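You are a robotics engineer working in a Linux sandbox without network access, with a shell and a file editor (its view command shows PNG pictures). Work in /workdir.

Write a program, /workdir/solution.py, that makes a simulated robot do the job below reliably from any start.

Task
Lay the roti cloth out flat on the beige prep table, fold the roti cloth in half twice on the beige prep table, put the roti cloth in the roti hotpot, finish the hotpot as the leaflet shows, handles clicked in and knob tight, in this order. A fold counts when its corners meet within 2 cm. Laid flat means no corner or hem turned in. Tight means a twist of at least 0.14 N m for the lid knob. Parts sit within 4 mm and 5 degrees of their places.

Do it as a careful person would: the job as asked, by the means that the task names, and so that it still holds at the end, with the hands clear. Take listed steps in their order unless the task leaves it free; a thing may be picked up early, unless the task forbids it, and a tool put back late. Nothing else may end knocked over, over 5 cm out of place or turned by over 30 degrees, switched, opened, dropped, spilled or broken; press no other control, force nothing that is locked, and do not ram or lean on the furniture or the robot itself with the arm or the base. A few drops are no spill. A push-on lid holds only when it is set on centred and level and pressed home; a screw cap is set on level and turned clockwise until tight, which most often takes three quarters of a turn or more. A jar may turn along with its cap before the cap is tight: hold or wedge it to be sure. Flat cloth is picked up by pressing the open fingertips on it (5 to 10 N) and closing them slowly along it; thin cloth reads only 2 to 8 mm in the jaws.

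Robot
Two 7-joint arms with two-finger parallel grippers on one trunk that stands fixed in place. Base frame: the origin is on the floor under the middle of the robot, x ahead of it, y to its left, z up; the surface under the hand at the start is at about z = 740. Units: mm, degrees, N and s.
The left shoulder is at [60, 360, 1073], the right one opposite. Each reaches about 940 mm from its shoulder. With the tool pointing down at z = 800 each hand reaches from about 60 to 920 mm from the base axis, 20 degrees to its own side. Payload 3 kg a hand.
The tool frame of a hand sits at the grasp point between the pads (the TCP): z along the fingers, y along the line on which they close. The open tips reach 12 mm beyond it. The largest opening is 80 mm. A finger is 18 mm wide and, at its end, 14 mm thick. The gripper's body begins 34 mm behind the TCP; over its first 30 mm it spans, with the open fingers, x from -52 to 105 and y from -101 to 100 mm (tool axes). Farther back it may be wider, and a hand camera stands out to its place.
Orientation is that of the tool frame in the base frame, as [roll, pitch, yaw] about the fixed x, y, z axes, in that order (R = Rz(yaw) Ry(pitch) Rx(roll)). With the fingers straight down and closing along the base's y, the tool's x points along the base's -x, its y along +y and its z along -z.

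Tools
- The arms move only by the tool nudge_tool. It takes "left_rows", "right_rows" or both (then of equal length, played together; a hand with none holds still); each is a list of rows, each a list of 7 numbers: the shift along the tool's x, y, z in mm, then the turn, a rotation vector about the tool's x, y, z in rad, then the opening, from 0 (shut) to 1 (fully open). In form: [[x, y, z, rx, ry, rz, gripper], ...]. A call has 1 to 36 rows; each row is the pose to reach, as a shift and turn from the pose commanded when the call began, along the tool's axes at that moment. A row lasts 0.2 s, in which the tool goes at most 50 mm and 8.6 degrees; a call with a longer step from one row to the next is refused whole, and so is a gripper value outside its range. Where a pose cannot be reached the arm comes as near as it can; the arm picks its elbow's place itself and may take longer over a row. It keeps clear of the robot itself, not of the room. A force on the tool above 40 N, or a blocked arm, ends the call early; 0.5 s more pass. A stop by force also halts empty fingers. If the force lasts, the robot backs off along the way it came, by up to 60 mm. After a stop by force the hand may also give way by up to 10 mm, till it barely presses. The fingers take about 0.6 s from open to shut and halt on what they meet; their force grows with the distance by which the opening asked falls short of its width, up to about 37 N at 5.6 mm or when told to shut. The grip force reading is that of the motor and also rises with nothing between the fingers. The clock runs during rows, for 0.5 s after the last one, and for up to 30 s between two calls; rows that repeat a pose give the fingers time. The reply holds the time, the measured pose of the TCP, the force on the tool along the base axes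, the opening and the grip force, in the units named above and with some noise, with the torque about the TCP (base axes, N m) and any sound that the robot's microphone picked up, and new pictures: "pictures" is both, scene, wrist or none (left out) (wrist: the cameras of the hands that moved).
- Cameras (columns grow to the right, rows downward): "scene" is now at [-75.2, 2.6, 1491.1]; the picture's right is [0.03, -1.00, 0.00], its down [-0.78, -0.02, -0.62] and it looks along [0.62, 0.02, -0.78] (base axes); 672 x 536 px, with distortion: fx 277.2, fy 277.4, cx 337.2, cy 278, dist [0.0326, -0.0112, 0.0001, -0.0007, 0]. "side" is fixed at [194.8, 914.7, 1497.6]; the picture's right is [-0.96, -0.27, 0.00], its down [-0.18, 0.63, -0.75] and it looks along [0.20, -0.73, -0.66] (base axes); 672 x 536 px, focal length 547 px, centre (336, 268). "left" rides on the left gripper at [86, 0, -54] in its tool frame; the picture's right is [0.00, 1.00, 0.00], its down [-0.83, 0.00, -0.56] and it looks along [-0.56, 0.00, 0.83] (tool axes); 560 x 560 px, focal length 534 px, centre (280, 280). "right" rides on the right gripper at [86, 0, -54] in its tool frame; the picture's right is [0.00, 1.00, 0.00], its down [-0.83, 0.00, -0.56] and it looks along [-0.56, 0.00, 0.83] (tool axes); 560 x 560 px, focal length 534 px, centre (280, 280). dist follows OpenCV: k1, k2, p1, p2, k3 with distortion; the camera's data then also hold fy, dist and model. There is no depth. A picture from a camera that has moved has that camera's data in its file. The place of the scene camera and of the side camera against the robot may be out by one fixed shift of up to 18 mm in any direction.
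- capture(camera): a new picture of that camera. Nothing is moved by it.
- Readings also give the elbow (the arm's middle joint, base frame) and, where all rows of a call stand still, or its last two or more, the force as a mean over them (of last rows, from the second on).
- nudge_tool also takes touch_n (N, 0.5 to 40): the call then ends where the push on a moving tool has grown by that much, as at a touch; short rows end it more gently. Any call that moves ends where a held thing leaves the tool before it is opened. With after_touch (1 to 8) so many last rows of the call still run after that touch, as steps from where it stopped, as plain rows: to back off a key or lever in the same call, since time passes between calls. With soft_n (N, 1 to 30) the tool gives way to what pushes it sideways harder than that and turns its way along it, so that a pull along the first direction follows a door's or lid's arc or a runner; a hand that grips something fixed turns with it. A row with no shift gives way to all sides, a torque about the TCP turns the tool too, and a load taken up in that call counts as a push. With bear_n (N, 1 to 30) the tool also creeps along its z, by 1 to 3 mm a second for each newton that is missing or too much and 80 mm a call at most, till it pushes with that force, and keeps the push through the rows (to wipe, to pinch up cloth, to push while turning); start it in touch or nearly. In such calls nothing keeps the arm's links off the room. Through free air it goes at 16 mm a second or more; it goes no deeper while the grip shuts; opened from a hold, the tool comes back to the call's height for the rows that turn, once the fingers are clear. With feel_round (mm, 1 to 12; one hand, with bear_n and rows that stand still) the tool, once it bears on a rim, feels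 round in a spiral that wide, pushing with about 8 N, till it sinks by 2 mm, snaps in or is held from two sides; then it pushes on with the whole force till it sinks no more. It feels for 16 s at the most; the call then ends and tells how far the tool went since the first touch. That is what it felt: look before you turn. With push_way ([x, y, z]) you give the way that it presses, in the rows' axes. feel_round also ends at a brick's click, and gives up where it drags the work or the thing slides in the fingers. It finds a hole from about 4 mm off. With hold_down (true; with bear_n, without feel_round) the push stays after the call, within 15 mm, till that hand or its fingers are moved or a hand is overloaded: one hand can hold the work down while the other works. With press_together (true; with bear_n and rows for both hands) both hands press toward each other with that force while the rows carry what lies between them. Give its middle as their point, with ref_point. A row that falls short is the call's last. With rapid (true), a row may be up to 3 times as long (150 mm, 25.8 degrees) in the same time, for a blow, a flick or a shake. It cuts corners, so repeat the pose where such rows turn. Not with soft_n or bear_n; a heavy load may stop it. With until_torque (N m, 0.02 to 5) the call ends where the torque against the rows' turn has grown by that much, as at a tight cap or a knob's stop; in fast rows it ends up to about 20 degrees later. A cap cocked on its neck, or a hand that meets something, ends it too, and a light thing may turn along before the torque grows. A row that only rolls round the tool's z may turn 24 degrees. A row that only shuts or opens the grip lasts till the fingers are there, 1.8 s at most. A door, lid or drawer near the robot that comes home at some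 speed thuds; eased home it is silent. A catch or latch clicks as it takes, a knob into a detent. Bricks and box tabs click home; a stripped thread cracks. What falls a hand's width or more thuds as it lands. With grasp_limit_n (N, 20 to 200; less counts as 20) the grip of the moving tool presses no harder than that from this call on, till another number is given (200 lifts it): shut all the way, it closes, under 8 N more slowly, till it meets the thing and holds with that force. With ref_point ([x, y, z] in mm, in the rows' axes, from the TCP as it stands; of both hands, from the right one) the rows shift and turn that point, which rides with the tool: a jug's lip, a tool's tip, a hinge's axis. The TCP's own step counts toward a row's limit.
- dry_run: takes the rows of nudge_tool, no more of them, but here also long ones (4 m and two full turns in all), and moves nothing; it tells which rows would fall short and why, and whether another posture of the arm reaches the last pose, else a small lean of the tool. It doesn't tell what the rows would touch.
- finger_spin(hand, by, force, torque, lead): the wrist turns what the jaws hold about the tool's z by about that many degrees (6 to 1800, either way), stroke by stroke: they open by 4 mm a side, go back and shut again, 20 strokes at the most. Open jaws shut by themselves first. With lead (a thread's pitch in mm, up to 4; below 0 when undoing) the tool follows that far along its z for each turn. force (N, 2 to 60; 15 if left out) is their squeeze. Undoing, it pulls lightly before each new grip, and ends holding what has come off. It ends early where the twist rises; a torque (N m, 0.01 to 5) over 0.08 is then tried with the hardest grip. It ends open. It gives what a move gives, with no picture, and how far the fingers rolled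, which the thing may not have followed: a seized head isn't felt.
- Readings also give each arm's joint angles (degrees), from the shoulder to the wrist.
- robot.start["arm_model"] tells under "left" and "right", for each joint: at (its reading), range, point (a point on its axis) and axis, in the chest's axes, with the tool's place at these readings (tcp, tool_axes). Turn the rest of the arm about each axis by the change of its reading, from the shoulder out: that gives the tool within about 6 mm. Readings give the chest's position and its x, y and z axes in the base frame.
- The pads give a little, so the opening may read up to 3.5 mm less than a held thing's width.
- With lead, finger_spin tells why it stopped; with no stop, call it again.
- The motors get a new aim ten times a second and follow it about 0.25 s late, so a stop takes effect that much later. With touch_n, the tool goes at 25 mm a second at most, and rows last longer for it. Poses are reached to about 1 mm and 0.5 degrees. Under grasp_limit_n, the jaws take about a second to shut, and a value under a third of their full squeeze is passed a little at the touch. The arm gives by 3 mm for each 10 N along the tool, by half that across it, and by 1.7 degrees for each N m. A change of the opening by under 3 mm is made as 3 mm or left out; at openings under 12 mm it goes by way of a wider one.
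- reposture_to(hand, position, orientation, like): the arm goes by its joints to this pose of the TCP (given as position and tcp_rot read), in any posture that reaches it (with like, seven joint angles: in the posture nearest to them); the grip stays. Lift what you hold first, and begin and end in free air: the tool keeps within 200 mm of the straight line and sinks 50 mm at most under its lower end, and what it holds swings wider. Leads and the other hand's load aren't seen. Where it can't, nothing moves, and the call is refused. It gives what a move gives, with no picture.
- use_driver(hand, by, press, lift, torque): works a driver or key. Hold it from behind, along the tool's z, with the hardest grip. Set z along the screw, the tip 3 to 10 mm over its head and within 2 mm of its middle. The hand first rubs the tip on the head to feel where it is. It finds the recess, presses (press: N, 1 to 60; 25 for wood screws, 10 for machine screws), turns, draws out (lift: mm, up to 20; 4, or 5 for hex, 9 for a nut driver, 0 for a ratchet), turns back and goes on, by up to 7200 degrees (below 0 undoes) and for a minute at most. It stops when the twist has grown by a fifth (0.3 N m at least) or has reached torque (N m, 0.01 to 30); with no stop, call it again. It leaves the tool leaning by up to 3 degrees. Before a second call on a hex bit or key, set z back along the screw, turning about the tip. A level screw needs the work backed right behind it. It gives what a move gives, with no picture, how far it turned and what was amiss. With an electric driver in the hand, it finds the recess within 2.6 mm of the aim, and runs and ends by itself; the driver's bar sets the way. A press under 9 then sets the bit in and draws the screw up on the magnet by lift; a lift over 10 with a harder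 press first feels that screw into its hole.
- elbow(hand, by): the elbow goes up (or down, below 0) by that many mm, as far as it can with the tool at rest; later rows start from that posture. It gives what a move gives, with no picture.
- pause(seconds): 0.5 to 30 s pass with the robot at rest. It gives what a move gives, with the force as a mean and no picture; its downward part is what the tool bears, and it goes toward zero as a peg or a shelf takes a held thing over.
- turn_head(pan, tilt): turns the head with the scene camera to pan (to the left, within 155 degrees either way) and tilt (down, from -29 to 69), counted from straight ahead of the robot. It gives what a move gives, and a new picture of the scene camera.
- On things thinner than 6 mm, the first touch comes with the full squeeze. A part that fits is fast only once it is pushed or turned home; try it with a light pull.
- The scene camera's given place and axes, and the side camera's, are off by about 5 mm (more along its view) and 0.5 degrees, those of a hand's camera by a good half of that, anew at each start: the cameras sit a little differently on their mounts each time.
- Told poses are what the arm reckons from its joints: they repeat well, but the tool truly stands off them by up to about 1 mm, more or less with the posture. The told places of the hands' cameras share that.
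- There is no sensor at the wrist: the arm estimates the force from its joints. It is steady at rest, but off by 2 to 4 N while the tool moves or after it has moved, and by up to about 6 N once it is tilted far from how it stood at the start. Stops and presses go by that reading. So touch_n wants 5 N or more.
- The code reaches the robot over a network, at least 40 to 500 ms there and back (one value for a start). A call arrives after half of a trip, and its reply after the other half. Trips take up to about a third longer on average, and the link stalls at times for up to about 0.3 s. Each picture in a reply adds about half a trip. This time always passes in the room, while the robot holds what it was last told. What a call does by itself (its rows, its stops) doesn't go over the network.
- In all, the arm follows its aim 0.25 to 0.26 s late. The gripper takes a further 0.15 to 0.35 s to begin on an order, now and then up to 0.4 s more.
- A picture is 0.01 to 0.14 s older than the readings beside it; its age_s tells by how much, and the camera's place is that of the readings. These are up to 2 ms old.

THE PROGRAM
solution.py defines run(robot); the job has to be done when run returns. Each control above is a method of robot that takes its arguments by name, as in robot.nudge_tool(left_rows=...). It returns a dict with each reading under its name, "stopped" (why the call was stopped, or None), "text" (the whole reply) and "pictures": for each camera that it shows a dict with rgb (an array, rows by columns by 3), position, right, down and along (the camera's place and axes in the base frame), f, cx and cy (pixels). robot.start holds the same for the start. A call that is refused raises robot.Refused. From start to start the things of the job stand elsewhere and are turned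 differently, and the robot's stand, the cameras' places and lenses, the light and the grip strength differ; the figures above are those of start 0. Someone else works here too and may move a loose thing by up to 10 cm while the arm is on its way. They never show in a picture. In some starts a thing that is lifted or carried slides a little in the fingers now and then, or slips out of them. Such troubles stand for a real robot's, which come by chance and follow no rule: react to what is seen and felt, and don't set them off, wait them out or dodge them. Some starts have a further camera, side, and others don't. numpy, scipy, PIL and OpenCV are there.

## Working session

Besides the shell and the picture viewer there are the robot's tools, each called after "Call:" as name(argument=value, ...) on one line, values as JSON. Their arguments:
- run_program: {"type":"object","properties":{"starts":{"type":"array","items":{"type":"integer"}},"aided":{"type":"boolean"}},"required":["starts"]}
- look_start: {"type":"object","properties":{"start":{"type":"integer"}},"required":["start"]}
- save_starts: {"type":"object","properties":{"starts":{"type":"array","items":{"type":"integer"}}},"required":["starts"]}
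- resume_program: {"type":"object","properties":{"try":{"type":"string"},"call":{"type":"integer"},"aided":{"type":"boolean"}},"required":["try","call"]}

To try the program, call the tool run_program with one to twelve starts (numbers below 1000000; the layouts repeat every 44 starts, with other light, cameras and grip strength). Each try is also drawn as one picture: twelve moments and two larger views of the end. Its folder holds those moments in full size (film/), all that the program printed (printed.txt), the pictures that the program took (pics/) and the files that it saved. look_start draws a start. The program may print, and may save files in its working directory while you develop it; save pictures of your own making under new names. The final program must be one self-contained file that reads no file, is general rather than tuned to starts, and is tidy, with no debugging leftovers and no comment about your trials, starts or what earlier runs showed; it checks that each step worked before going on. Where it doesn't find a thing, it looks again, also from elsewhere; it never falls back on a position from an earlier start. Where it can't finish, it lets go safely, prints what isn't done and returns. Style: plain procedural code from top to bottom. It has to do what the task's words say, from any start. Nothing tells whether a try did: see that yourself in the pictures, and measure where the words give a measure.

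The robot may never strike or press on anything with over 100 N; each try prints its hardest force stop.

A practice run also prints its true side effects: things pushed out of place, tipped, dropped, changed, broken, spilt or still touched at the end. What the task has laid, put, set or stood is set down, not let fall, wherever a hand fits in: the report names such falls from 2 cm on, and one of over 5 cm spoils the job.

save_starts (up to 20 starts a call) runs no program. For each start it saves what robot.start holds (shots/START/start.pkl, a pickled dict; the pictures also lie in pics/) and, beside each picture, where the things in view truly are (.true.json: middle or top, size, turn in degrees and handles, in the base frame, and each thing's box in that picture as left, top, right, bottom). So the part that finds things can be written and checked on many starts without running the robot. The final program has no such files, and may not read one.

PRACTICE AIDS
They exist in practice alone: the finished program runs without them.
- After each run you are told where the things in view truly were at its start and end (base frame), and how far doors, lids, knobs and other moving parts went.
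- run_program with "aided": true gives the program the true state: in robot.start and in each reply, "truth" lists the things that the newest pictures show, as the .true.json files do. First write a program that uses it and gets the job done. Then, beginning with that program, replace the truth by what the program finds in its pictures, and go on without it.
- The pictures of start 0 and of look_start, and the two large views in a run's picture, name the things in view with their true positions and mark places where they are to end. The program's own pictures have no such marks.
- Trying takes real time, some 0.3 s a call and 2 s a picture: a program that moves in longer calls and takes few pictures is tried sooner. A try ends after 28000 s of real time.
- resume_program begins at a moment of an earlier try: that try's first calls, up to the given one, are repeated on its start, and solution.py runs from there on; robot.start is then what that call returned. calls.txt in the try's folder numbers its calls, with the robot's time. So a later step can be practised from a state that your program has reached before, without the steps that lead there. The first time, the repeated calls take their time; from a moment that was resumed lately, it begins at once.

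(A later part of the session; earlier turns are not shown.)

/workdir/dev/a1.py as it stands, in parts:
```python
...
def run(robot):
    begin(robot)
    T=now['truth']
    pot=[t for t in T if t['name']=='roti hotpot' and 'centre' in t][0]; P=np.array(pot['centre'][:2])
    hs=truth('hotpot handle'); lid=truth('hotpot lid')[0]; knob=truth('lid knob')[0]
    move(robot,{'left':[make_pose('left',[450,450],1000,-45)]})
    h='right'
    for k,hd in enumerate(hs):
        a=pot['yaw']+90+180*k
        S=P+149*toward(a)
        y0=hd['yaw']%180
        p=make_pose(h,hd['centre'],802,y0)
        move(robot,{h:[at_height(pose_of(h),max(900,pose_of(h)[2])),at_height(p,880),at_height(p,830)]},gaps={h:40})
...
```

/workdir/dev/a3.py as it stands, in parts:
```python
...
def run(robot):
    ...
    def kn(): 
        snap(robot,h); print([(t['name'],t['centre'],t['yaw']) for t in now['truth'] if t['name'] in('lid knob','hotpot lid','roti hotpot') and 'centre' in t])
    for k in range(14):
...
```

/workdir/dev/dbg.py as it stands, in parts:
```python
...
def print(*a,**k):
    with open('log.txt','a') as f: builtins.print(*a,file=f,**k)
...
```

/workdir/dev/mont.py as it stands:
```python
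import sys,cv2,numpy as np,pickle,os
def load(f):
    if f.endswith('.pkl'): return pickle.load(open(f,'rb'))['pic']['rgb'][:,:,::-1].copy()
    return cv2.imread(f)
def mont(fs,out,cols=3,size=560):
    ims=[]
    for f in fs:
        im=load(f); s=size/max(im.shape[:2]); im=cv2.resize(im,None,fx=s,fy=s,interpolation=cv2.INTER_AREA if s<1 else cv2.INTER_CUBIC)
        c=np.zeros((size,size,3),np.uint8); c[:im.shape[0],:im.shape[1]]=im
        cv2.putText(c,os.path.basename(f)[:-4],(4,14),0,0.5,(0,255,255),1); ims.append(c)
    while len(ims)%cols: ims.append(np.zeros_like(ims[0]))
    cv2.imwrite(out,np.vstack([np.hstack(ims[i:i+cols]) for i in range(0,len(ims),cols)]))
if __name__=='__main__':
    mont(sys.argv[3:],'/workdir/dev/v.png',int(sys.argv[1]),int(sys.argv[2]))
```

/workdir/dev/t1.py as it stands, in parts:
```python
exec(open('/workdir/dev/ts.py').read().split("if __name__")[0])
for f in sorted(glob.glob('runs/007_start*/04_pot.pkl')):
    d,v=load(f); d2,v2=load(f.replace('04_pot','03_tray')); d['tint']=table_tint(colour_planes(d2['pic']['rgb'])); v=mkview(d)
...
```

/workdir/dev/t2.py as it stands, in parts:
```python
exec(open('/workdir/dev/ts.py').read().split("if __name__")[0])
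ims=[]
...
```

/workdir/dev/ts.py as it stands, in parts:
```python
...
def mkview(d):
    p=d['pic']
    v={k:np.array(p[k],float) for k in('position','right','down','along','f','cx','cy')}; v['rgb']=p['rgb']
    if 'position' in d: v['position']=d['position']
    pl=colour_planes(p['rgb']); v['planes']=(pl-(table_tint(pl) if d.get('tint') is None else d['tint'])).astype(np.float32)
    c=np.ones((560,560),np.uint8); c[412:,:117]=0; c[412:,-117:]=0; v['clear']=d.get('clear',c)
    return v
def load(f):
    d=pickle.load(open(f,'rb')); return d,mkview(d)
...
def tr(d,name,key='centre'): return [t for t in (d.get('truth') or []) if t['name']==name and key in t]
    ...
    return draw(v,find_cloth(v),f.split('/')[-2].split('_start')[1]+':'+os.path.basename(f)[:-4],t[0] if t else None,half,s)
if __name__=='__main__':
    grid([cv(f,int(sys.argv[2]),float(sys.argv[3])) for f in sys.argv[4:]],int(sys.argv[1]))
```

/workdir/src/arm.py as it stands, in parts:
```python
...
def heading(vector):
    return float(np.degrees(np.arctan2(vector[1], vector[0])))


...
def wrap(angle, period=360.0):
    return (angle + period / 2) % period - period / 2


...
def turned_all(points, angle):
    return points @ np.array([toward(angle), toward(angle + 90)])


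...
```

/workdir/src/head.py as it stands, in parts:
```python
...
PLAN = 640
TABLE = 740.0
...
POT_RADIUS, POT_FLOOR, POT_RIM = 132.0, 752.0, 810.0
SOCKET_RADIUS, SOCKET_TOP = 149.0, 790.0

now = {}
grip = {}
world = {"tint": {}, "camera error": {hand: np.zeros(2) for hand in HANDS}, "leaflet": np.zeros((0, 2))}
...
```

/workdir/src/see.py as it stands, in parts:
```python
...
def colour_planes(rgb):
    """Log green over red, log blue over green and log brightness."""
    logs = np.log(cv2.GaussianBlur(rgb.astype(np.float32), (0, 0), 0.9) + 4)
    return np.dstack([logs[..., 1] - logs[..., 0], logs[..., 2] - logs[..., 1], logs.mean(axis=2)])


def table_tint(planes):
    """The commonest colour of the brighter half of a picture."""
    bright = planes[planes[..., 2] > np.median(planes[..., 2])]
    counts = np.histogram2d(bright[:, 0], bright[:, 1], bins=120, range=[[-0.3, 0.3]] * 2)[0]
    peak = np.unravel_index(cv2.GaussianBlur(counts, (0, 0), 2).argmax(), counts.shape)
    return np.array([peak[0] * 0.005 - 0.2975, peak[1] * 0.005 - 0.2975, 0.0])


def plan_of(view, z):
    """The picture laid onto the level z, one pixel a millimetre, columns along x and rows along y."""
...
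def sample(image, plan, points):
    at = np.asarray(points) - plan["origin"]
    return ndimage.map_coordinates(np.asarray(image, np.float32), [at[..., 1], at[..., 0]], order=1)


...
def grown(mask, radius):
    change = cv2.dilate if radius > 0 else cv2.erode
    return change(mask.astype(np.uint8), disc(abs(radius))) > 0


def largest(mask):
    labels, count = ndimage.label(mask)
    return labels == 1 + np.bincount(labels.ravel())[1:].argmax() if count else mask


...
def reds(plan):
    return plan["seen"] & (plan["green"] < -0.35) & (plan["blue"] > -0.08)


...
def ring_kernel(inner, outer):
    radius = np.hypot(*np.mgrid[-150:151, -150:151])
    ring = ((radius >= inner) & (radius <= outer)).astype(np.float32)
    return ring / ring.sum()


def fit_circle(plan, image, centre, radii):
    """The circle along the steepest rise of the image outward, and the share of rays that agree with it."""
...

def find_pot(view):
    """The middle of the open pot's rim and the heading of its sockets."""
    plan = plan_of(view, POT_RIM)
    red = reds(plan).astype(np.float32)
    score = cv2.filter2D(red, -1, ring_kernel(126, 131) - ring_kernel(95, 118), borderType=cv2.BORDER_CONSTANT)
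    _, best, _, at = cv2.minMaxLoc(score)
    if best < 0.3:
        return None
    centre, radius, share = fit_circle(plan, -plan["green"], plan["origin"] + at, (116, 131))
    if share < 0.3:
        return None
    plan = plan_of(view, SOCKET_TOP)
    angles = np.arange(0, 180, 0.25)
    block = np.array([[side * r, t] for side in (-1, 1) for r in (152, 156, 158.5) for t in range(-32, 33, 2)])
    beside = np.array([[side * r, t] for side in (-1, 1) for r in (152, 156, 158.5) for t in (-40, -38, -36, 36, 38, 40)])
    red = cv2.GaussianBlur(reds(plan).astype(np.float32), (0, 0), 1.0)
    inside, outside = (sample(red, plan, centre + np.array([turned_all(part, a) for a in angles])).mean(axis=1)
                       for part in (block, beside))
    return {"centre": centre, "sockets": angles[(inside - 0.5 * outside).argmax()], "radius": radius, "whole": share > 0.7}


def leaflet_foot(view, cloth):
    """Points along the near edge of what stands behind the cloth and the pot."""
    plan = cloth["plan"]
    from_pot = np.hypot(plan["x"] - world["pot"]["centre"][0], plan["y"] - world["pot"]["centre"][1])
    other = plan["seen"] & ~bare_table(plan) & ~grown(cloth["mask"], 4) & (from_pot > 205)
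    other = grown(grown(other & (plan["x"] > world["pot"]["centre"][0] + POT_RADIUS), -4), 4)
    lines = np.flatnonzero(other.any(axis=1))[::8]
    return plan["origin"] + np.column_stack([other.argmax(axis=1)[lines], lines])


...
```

View /workdir/dev/v.png

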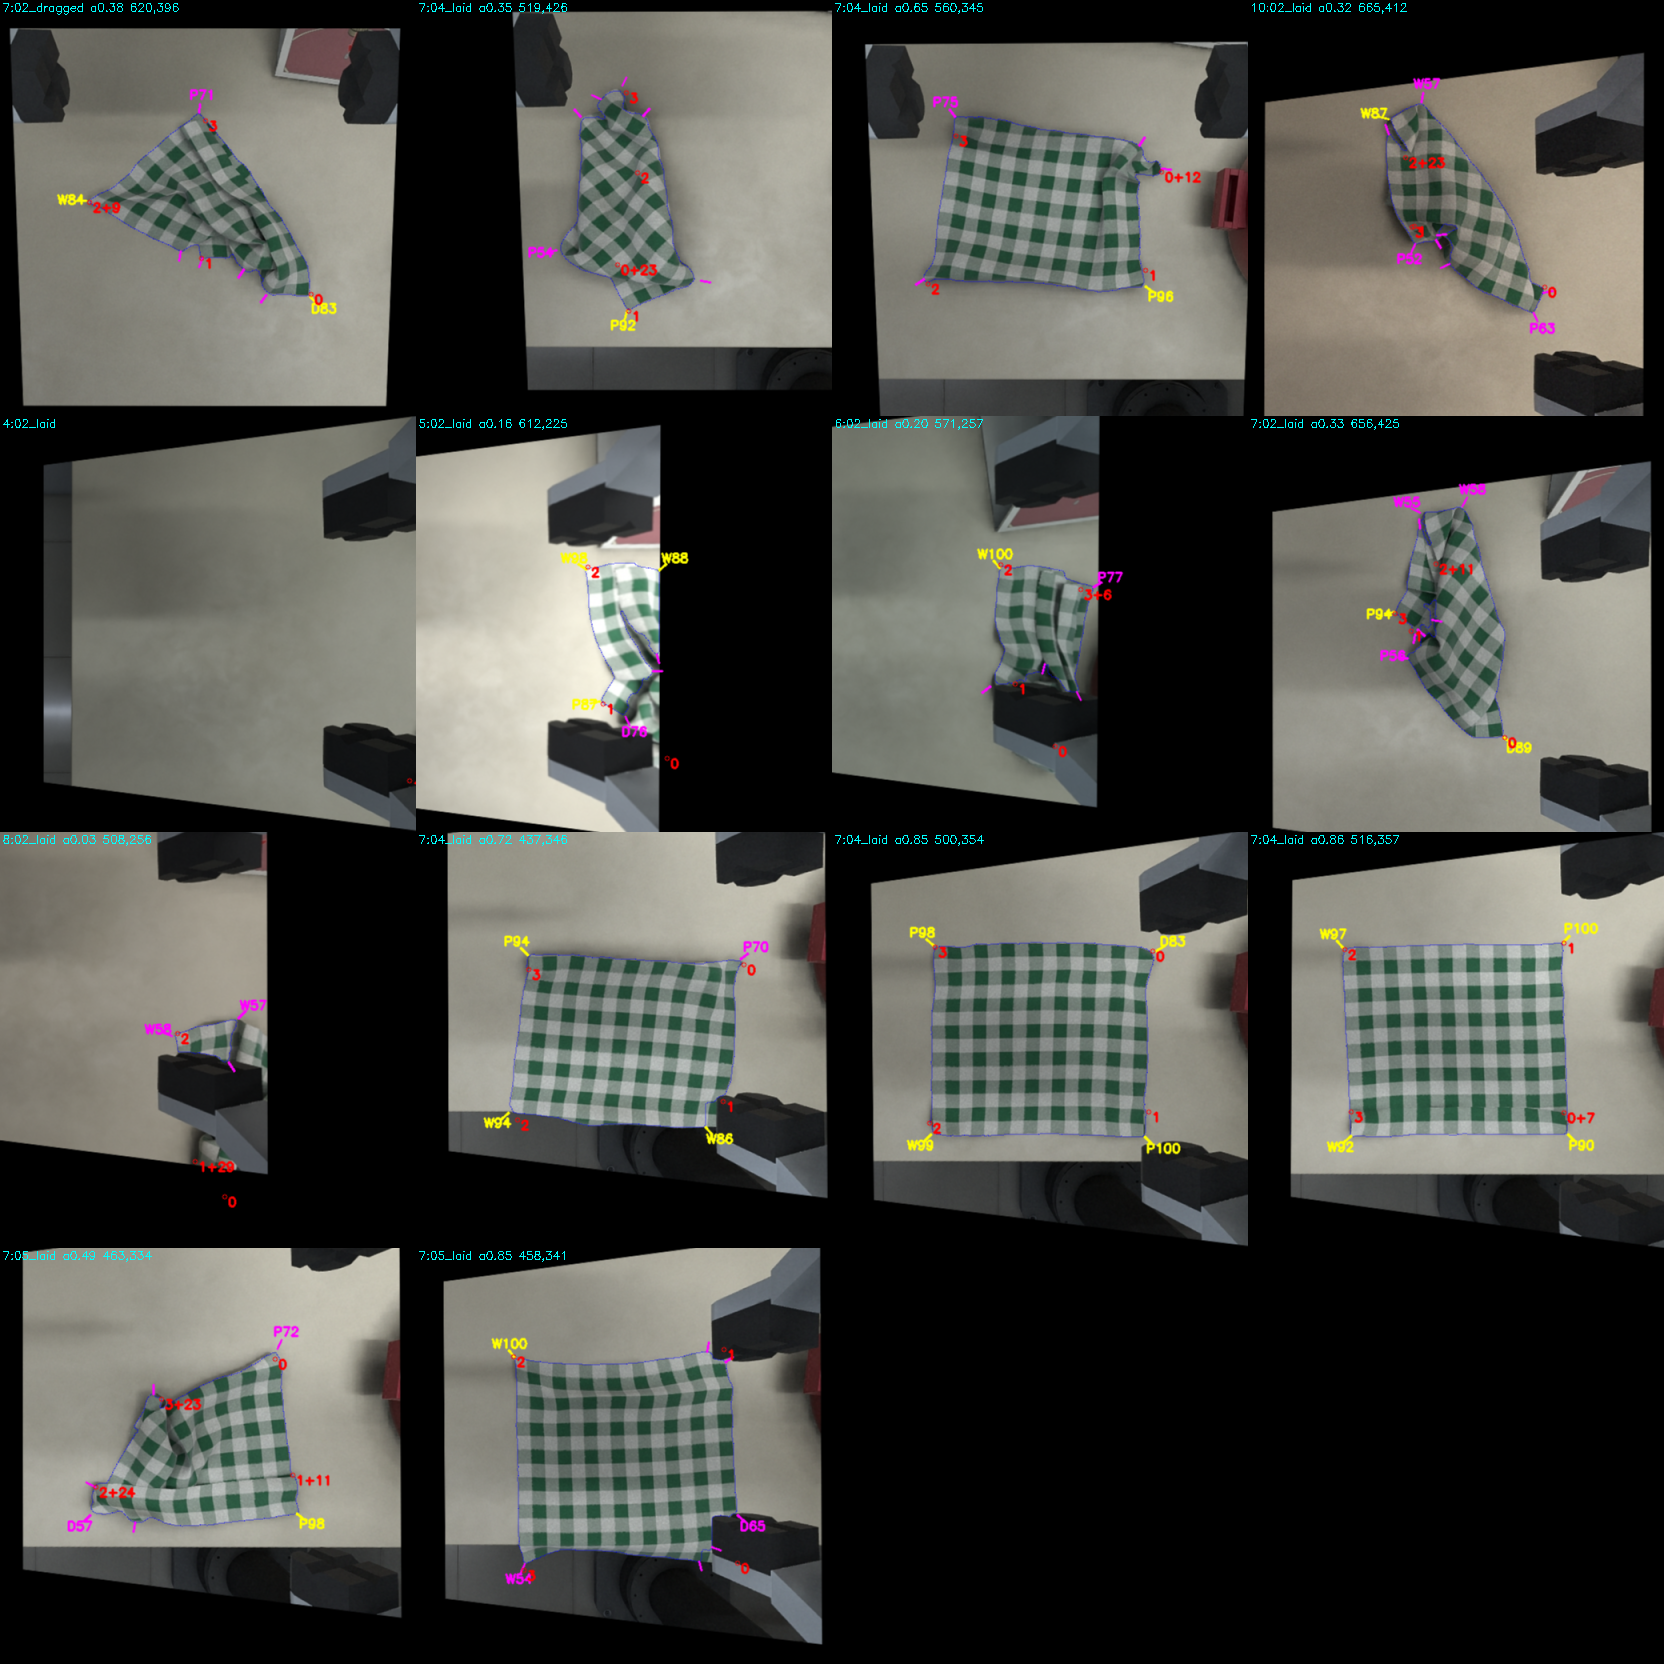

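```bash
cd /workdir; python3 - <<'E'
import json,glob,numpy as np,pickle
out=[]
for s in range(40):
    T=[]
    for f in glob.glob(f'shots/{s}/pics/*.true.json'):
        j=json.load(open(f)); T+= j if isinstance(j,list) else j.get('things',[])
    for f in glob.glob(f'runs/007_start{s}/*.pkl'): T+=pickle.load(open(f,'rb'))['truth']
    g=lambda n,k:[t for t in T if t['name']==n and k in t]
    if not g('roti hotpot','centre') or not g('hotpot leaflet','centre'): out.append(f'{s}:?'); continue
    p=g('roti hotpot','centre')[0]; L=g('hotpot leaflet','centre')[0]
    if s==0: print(L)
    n=np.radians(L['yaw']+90); n=np.array([np.cos(n),np.sin(n)])
    a=np.radians((p['yaw']+180)%180-90); u=np.array([np.cos(a),np.sin(a)]); v=np.array([-u[1],u[0]])
    P=np.array(p['centre'][:2]); d=min((np.array(L['centre'][:2])-(P+250*u+k*22*v))@n for k in(-1,1))
    out.append(f"{s}:{int((np.array(L['centre'][:2])-P)@n)}/{int(d)}")
print(' '.join(out))
E
```

```text
{'name': 'hotpot leaflet', 'centre': [807.0, -46.0, 873.0], 'size': [420.0, 193.0, 265.0], 'yaw': -92.0, 'tilt': 0, 'foot_top_z': [740.0, 1005.0], 'box': [86, 55, 266, 263]}
0:318/253 1:329/78 2:319/241 3:305/54 4:355/106 5:332/173 6:326/75 7:288/275 8:330/138 9:322/106 10:303/53 11:359/109 12:321/81 13:362/301 14:? 15:305/54 16:311/153 17:304/269 18:331/139 19:350/99 20:343/97 21:321/93 22:? 23:307/62 24:326/174 25:319/95 26:334/83 27:304/57 28:334/299 29:276/25 30:409/203 31:319/250 32:? 33:? 34:325/133 35:322/77 36:336/119 37:? 38:330/100 39:366/208
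```

```bash
cd /workdir; ls shots/29/pics shots/3/pics; python3 - <<'E'
import json,glob,numpy as np,pickle,cv2
ims=[]
for s in (0,29,10,15,27,3):
    st=pickle.load(open(f'shots/{s}/start.pkl','rb'))
    if 'side' in st['pictures']: print(s,st['pictures']['side']['position'])
st=pickle.load(open('runs/007_start10/04_pot.pkl','rb'))
im=cv2.imread('start0/pics/000_side.png'); a=cv2.resize(im[40:330,60:420],None,fx=2,fy=2,interpolation=cv2.INTER_CUBIC)
b=cv2.resize(st['pic']['rgb'][...,::-1],(580,580))
cv2.imwrite('dev/v.png',np.hstack([a,b]))
E
```

```text
shots/29/pics:
000_left.json
000_left.png
000_left.true.json
000_right.json
000_right.png
000_right.true.json
000_scene.json
000_scene.png
000_scene.true.json
000_side.json
000_side.png
000_side.true.json

shots/3/pics:
000_left.json
000_left.png
000_left.true.json
000_right.json
000_right.png
000_right.true.json
000_scene.json
000_scene.png
000_scene.true.json
000_side.json
000_side.png
000_side.true.json
0 [ 194.8  914.7 1497.6]
29 [ 656.5  584.2 1845.2]
10 [ 725.5  642.7 1837.2]
15 [  70.1  834.3 1522.3]
27 [ 294.3  810.8 1716.5]
3 [ 820.8 1152.5 1896.8]
```

View /workdir/dev/v.png

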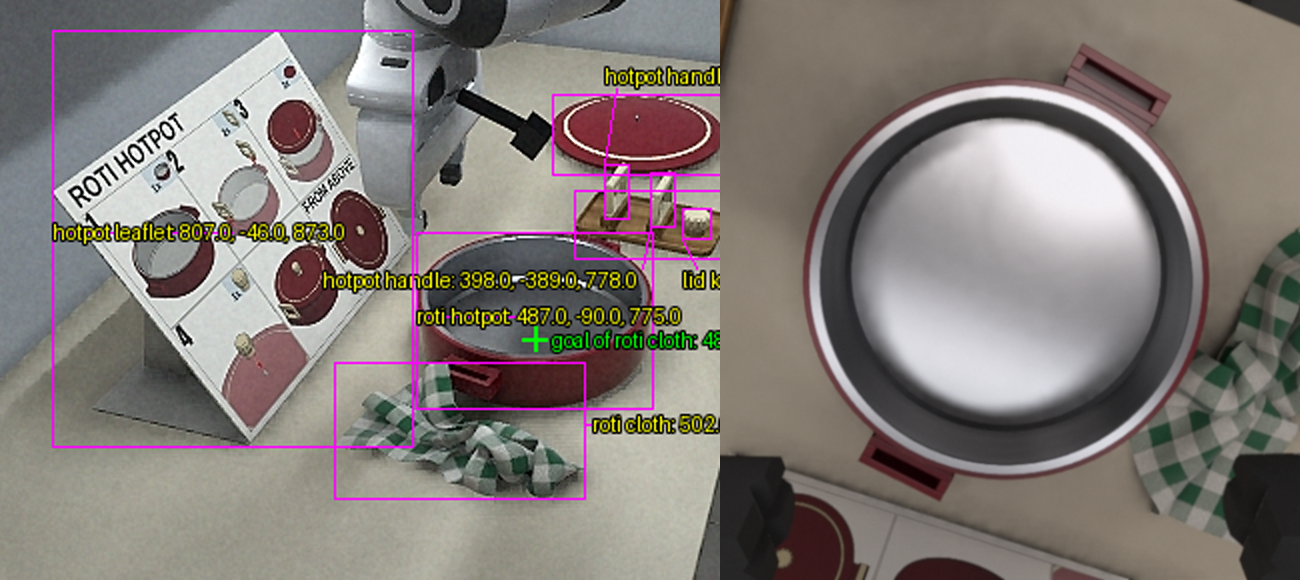

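```bash
cd /workdir; python3 - <<'E'
import pickle,numpy as np
p=pickle.load(open('shots/0/start.pkl','rb'))['pictures']['side']
def bp(u,v,z):
    r=np.array(p['along'])+np.array(p['right'])*(u-p['cx'])/p['f']+np.array(p['down'])*(v-p['cy'])/p['f']; o=np.array(p['position']); return (o+r*(z-o[2])/r[2]).round()
print(bp(87.5,135,1005),bp(184.5,261,742),bp(60+277/2,40+32/2,1005),bp(60+95/2,40+408/2,742))
E
grep -n "leaflet" -i runs/007_start29/printed.txt 2>/dev/null | head -3; python3 dev/mont.py 2 560 shots/29/pics/000_side.png shots/29/pics/000_right.png
```

```text
[ 901.  129. 1005.] [742. 147. 742.] [ 882. -301. 1005.] [934. 139. 742.]
```

View /workdir/dev/v.png

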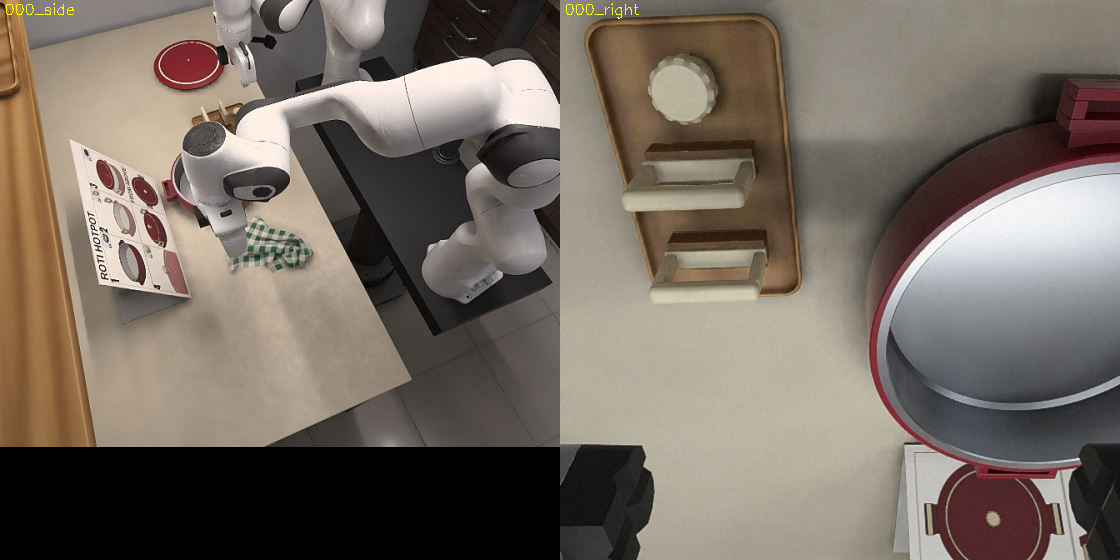

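```bash
cd /workdir; python3 - <<'E'
s=open('src/see.py').read()
a=s.index('def find_pot(view):'); b=s.index('def leaflet_foot')
s=s[:a]+'''def best_match(plan, image, kernel):
    _, score, _, at = cv2.minMaxLoc(cv2.filter2D(image.astype(np.float32), -1, kernel, borderType=cv2.BORDER_CONSTANT))
    return score, plan["origin"] + at


def find_pot(view):
    """The middle of the open pot's rim and the heading of its sockets."""
    plan = plan_of(view, POT_RIM)
    redness = plan["seen"] * np.clip(-plan["green"] / 0.3, 0, 1)
    score, centre = best_match(plan, redness, ring_kernel(126, 131) - ring_kernel(105, 122))
    centre, radius, share = fit_circle(plan, -plan["green"], centre, (116, 131))
    if score < 0.2 or share < 0.25 or abs(radius - 126) > 5:
        return None
    plan = plan_of(view, SOCKET_TOP)
    angles = np.arange(0, 180, 0.25)
    block = np.array([[side * r, t] for side in (-1, 1) for r in (152, 156, 158.5) for t in range(-32, 33, 2)])
    beside = np.array([[side * r, t] for side in (-1, 1) for r in (152, 156, 158.5) for t in (-40, -38, -36, 36, 38, 40)])
    red = cv2.GaussianBlur(reds(plan).astype(np.float32), (0, 0), 1.0)
    inside, outside = (sample(red, plan, centre + np.array([turned_all(part, a) for a in angles])).mean(axis=1)
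                       for part in (block, beside))
    return {"centre": centre, "sockets": angles[(inside - 0.5 * outside).argmax()]}


def find_lid(view, z):
    """The middle of the lid's cream ring, for a lid whose stud ends at the level z."""
    plan = plan_of(view, z - RING_BELOW_STUD)
    score, centre = best_match(plan, reds(plan), ring_kernel(25, 104) - 0.5 * ring_kernel(110, 115))
    centre, radius, share = fit_circle(plan, plan["green"], centre, (98, 122))
    if score < 0.4 or share < 0.25:
        return None
    return {"centre": centre, "radius": radius, "share": share}


def find_tray(view):
    plan = plan_of(view, TABLE + 8)
    wood = largest(grown(grown(plan["seen"] & (plan["green"] < -0.08) & (plan["blue"] < -0.17), -2), 4))
    if wood.sum() < 4000:
        return None
    points = cv2.findNonZero(wood.astype(np.uint8))
    return {"centre": plan["origin"] + cv2.minAreaRect(points)[0], "hull": plan["origin"] + cv2.convexHull(points)[:, 0]}


def cream_parts(view, z):
    """The middles, sizes and headings of the cream things over the tray, taken at the level z."""
    tray, plan = find_tray(view), plan_of(view, z)
    if tray is None:
        return []
    nadir, height = view["position"][:2], view["position"][2]
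    hull = nadir + (tray["hull"] - nadir) * (height - z) / (height - TABLE - 8) - plan["origin"]
    over_tray = grown(cv2.fillConvexPoly(np.zeros((PLAN, PLAN), np.uint8), np.int32(hull), 1), -7) & plan["seen"]
    wood = np.median(plan["light"][over_tray])
    bright = over_tray & (plan["blue"] > -0.17) & (plan["light"] > wood + 0.25)
    labels, count = ndimage.label(grown(grown(bright, -2), 2))
    parts = []
    for label in range(1, count + 1):
        blob = labels == label
        top = np.percentile(plan["light"][blob], 70)
        weight = grown(blob, 3) * np.clip(3 * (np.exp(plan["light"] - top) - 0.5), 0, 1)
        points = np.column_stack([plan["x"][weight > 0], plan["y"][weight > 0]])
        spread, ways = np.linalg.eigh(np.cov(points.T, aweights=weight[weight > 0]))
        if blob.sum() > 450:
            parts.append({"centre": np.average(points, axis=0, weights=weight[weight > 0]),
                          "size": np.sqrt(12 * spread[::-1]), "heading": heading(ways[:, 1])})
    return parts


def nearest_part(view, z, shape):
    parts = [part for part in cream_parts(view, z) if shape(*part["size"])]
    return min(parts, key=lambda part: np.linalg.norm(part["centre"] - view["aim"]), default=None)


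def find_handle(view):
    return nearest_part(view, HANDLE_TOP, lambda length, width: 52 < length < 80 and width < 36)


def find_knob(view):
    return nearest_part(view, KNOB_TOP, lambda length, width: length < 42 and width > 22)


'''+s[b:]
s+='''def box_of(cloth):
    """The smallest rectangle round the green of a folded cloth; its heading is that of the longer side."""
    (x, y), size, angle = cv2.minAreaRect(cv2.findNonZero((cloth["tinted"] & cloth["mask"]).astype(np.uint8)))
    return {"centre": cloth["plan"]["origin"] + (x, y), "length": max(size), "width": min(size),
            "heading": 90 + wrap(angle + 90 * (size[0] < size[1]) - 90, 180)}


'''
open('src/see.py','w').write(s)
s=open('src/head.py').read()
s=s.replace('SOCKET_RADIUS, SOCKET_TOP = 149.0, 790.0\n','SOCKET_RADIUS, SOCKET_TOP = 149.0, 790.0\nHANDLE_TOP, KNOB_TOP = 809.0, 773.0\nSTUD_TOP, SEATED_STUD_TOP, RING_BELOW_STUD = 776.0, 839.0, 20.0\n')
open('src/head.py','w').write(s)
E
sed -i "s/; v\['clear'\]=d.get('clear',c)/; v['clear']=d.get('clear',c); v['aim']=d.get('aim',v['position'][:2])/" dev/ts.py
cat > dev/t3.py <<'E'
exec(open('/workdir/dev/ts.py').read().split("if __name__")[0])
np.set_printoptions(precision=1,suppress=True)
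for f in sorted(glob.glob('runs/007_start*/04_pot.pkl')):
    V={}
    tint=table_tint(colour_planes(load(f.replace('04_pot','03_tray'))[0]['pic']['rgb']))
    for n in ('04_pot','03_tray','02_lid'):
        d,_=load(f.replace('04_pot',n)); d['tint']=tint; V[n]=(d,mkview(d))
    d,v=V['04_pot']; p=find_pot(v); t=tr(d,'roti hotpot')[0]
    print(f[9:17],'pot',p and ((p['centre']-t['centre'][:2]).round(1),float(round(wrap(p['sockets']-t['yaw']-90,180),1))),end=' ')
    d,v=V['02_lid']; p=find_lid(v,776); t=tr(d,'hotpot lid')[0]
    print('lid',p and ((p['centre']-t['centre'][:2]),float(round(p['radius'],1)),float(round(p['share'],2))),end=' ')
    print('false',find_pot(v),find_lid(V['04_pot'][1],776),find_tray(v),find_handle(v))
    d,v=V['03_tray']; p=find_handle(v); t=tr(d,'hotpot handle')[0]; k=find_knob(v)
    print('    handle',p and (p['centre']-t['centre'][:2],p['size'],float(round(wrap(p['heading']-t['yaw'],180),1))),'knob',k and (k['centre']-tr(d,'lid knob')[0]['centre'][:2],k['size']),[q['size'] for q in cream_parts(v,809)][-1:])
E
python3 dev/t3.py
```

```text
start1/0 pot (array([-2.4, -2.6]), -0.2) lid None false None None None None
    handle (array([-2.9, -0.8]), array([63.8, 11.9]), 0.2) knob (array([-1.6, -0.9]), array([29.5, 28.7])) [array([25.9, 25.2])]
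start10/ pot (array([-0.3, -3.3]), 0.5) lid (array([-0.9, -1.9]), 107.6, 1.0) false None None None None
    handle (array([-1.5, -1. ]), array([65.4, 12.2]), -0.1) knob (array([-1.6, -0.6]), array([29.9, 29.4])) [array([26.3, 25.8])]
start11/ pot (array([2.9, 1.5]), 0.0) lid None false None None None None
    handle (array([2.6, 0.9]), array([64. , 12.1]), -0.4) knob (array([3.5, 1.5]), array([29.4, 28.6])) [array([62.5, 15.2])]
start16/ pot (array([0.5, 3.4]), 0.8) lid (array([1.8, 3.5]), 108.4, 1.0) false None None None None
    handle (array([1.5, 2.2]), array([65.5, 12.8]), -0.3) knob (array([1.4, 3. ]), array([30.1, 29.6])) [array([26.4, 26. ])]
start2/0 pot (array([ 0.8, -2.2]), 0.0) lid (array([-0., -2.]), 106.1, 1.0) false None None None None
    handle (array([-0.7, -2.5]), array([64.7, 12.1]), 0.3) knob (array([ 0.2, -2.1]), array([29.4, 29.2])) [array([25.8, 25.6])]
start3/0 pot (array([4.5, 0.4]), 0.0) lid (array([ 4.2, -0.6]), 106.9, 0.98) false None None None None
    handle (array([3.7, 0.3]), array([64.2, 12.6]), -0.4) knob (array([5.3, 0.3]), array([29.9, 29.2])) [array([26.3, 25.6])]
start4/0 pot (array([2.4, 2.1]), 0.5) lid None false None None None None
    handle (array([2.6, 0.8]), array([63.6, 12. ]), 0.0) knob (array([4.2, 1.5]), array([29. , 28.4])) [array([62.9, 13.5])]
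start5/0 pot (array([ 0.2, -2.3]), -0.2) lid (array([-1.1, -1.3]), 109.1, 1.0) false None None None None
    handle (array([-1.2, -2.1]), array([67. , 12.6]), 0.4) knob (array([-2.5, -0.9]), array([30.5, 30. ])) [array([26.9, 26.3])]
start6/0 pot (array([-0.1,  4.4]), 0.5) lid (array([1. , 3.6]), 108.5, 1.0) false None None None None
    handle (array([-0. ,  3.7]), array([66.3, 12.5]), 0.0) knob (array([-0.3,  3.9]), array([30.4, 29.5])) [array([26.8, 26. ])]
start7/0 pot (array([-2.5,  0.7]), 0.0) lid (array([-2.2,  1.3]), 107.5, 1.0) false None None None None
    handle (array([-3. ,  1.2]), array([65.5, 12.1]), -0.2) knob (array([-2.8,  1.8]), array([29.9, 29.3])) [array([26.3, 25.7])]
start8/0 pot (array([0.3, 0.5]), 0.2) lid (array([-0.8,  0.3]), 107.9, 1.0) false None None None None
    handle (array([-1. ,  1.5]), array([65.8, 12.2]), 0.1) knob (array([-0.6,  1.4]), array([30. , 29.2])) [array([26.4, 25.7])]
start9/0 pot (array([-1.1,  1.4]), 0.5) lid (array([-1.4,  2. ]), 106.1, 1.0) false None None None None
    handle (array([-1.8,  2.1]), array([64.5, 12.1]), 0.2) knob (array([-0.6,  1.8]), array([29.5, 28.9])) [array([26. , 25.4])]
```

```bash
cd /workdir; cat > dev/t4.py <<'E'
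exec(open('/workdir/dev/ts.py').read().split("if __name__")[0])
np.set_printoptions(precision=2,suppress=True)
for f in sorted(glob.glob('runs/007_start*/04_pot.pkl')):
    V={}
    tint=table_tint(colour_planes(load(f.replace('04_pot','03_tray'))[0]['pic']['rgb']))
    for n in ('04_pot','03_tray','02_lid'):
        d,_=load(f.replace('04_pot',n)); d['tint']=tint; V[n]=(d,mkview(d))
    d,v=V['02_lid']; plan=plan_of(v,756); c=np.array(tr(d,'hotpot lid')[0]['centre'][:2]); r=np.hypot(plan['x']-c[0],plan['y']-c[1])
    m=(r>25)&(r<100); print(f[9:17],np.percentile(plan['green'][m],[5,50,95]),np.percentile(plan['blue'][m],[5,50,95]),best_match(plan, reds(plan), ring_kernel(25, 104) - 0.5 * ring_kernel(110, 115))[1]-c,fit_circle(plan,plan['green'],c,(98,122))[1:],end=' ')
    d,v=V['04_pot']; plan=plan_of(v,810); c=np.array(tr(d,'roti hotpot')[0]['centre'][:2]); print(round(fit_circle(plan,-plan['green'],c,(116,131))[1],1),round(v['position'][2]))
E
python3 dev/t4.py
```

```text
start1/0 [-1.01 -0.6  -0.25] [0.12 0.17 0.28] [46.03 -4.6 ] (np.float64(105.40586572705183), np.float64(1.0)) 125.5 1165
start10/ [-1.03 -0.6  -0.24] [0.13 0.19 0.3 ] [-1.09 -1.27] (np.float64(107.57608995514967), np.float64(1.0)) 128.0 1165
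start11/ [-1.06 -0.62 -0.22] [0.14 0.19 0.31] [ 49.1  -10.77] (np.float64(105.68105624348307), np.float64(1.0)) 126.3 1165
start16/ [-1.03 -0.62 -0.28] [0.13 0.18 0.3 ] [1.45 3.53] (np.float64(108.44124094748817), np.float64(1.0)) 128.5 1166
start2/0 [-1.02 -0.62 -0.26] [0.14 0.18 0.28] [-2.02 -0.87] (np.float64(106.12292416096354), np.float64(1.0)) 127.0 1165
start3/0 [-1.04 -0.69 -0.28] [0.12 0.19 0.29] [ 5.39 -1.82] (np.float64(106.9197278310719), np.float64(1.0)) 126.9 1165
start4/0 [-1.02 -0.62 -0.22] [0.15 0.19 0.3 ] [47.27 -9.9 ] (np.float64(105.69586275453247), np.float64(1.0)) 125.6 1166
start5/0 [-0.98 -0.59 -0.22] [0.13 0.17 0.27] [-1.55 -1.57] (np.float64(109.08570365407003), np.float64(1.0)) 129.2 1164
start6/0 [-0.99 -0.64 -0.24] [0.14 0.19 0.29] [0.85 3.03] (np.float64(108.50111818092489), np.float64(1.0)) 129.1 1166
start7/0 [-1.03 -0.62 -0.24] [0.14 0.18 0.29] [-2.75  0.93] (np.float64(107.49604906748455), np.float64(1.0)) 127.8 1165
start8/0 [-1.03 -0.6  -0.26] [0.14 0.18 0.3 ] [-0.58 -0.23] (np.float64(107.88829311076891), np.float64(1.0)) 128.4 1165
start9/0 [-1.05 -0.64 -0.25] [0.14 0.19 0.31] [2.4 1.7] (np.float64(106.13956421838361), np.float64(1.0)) 126.5 1165
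```

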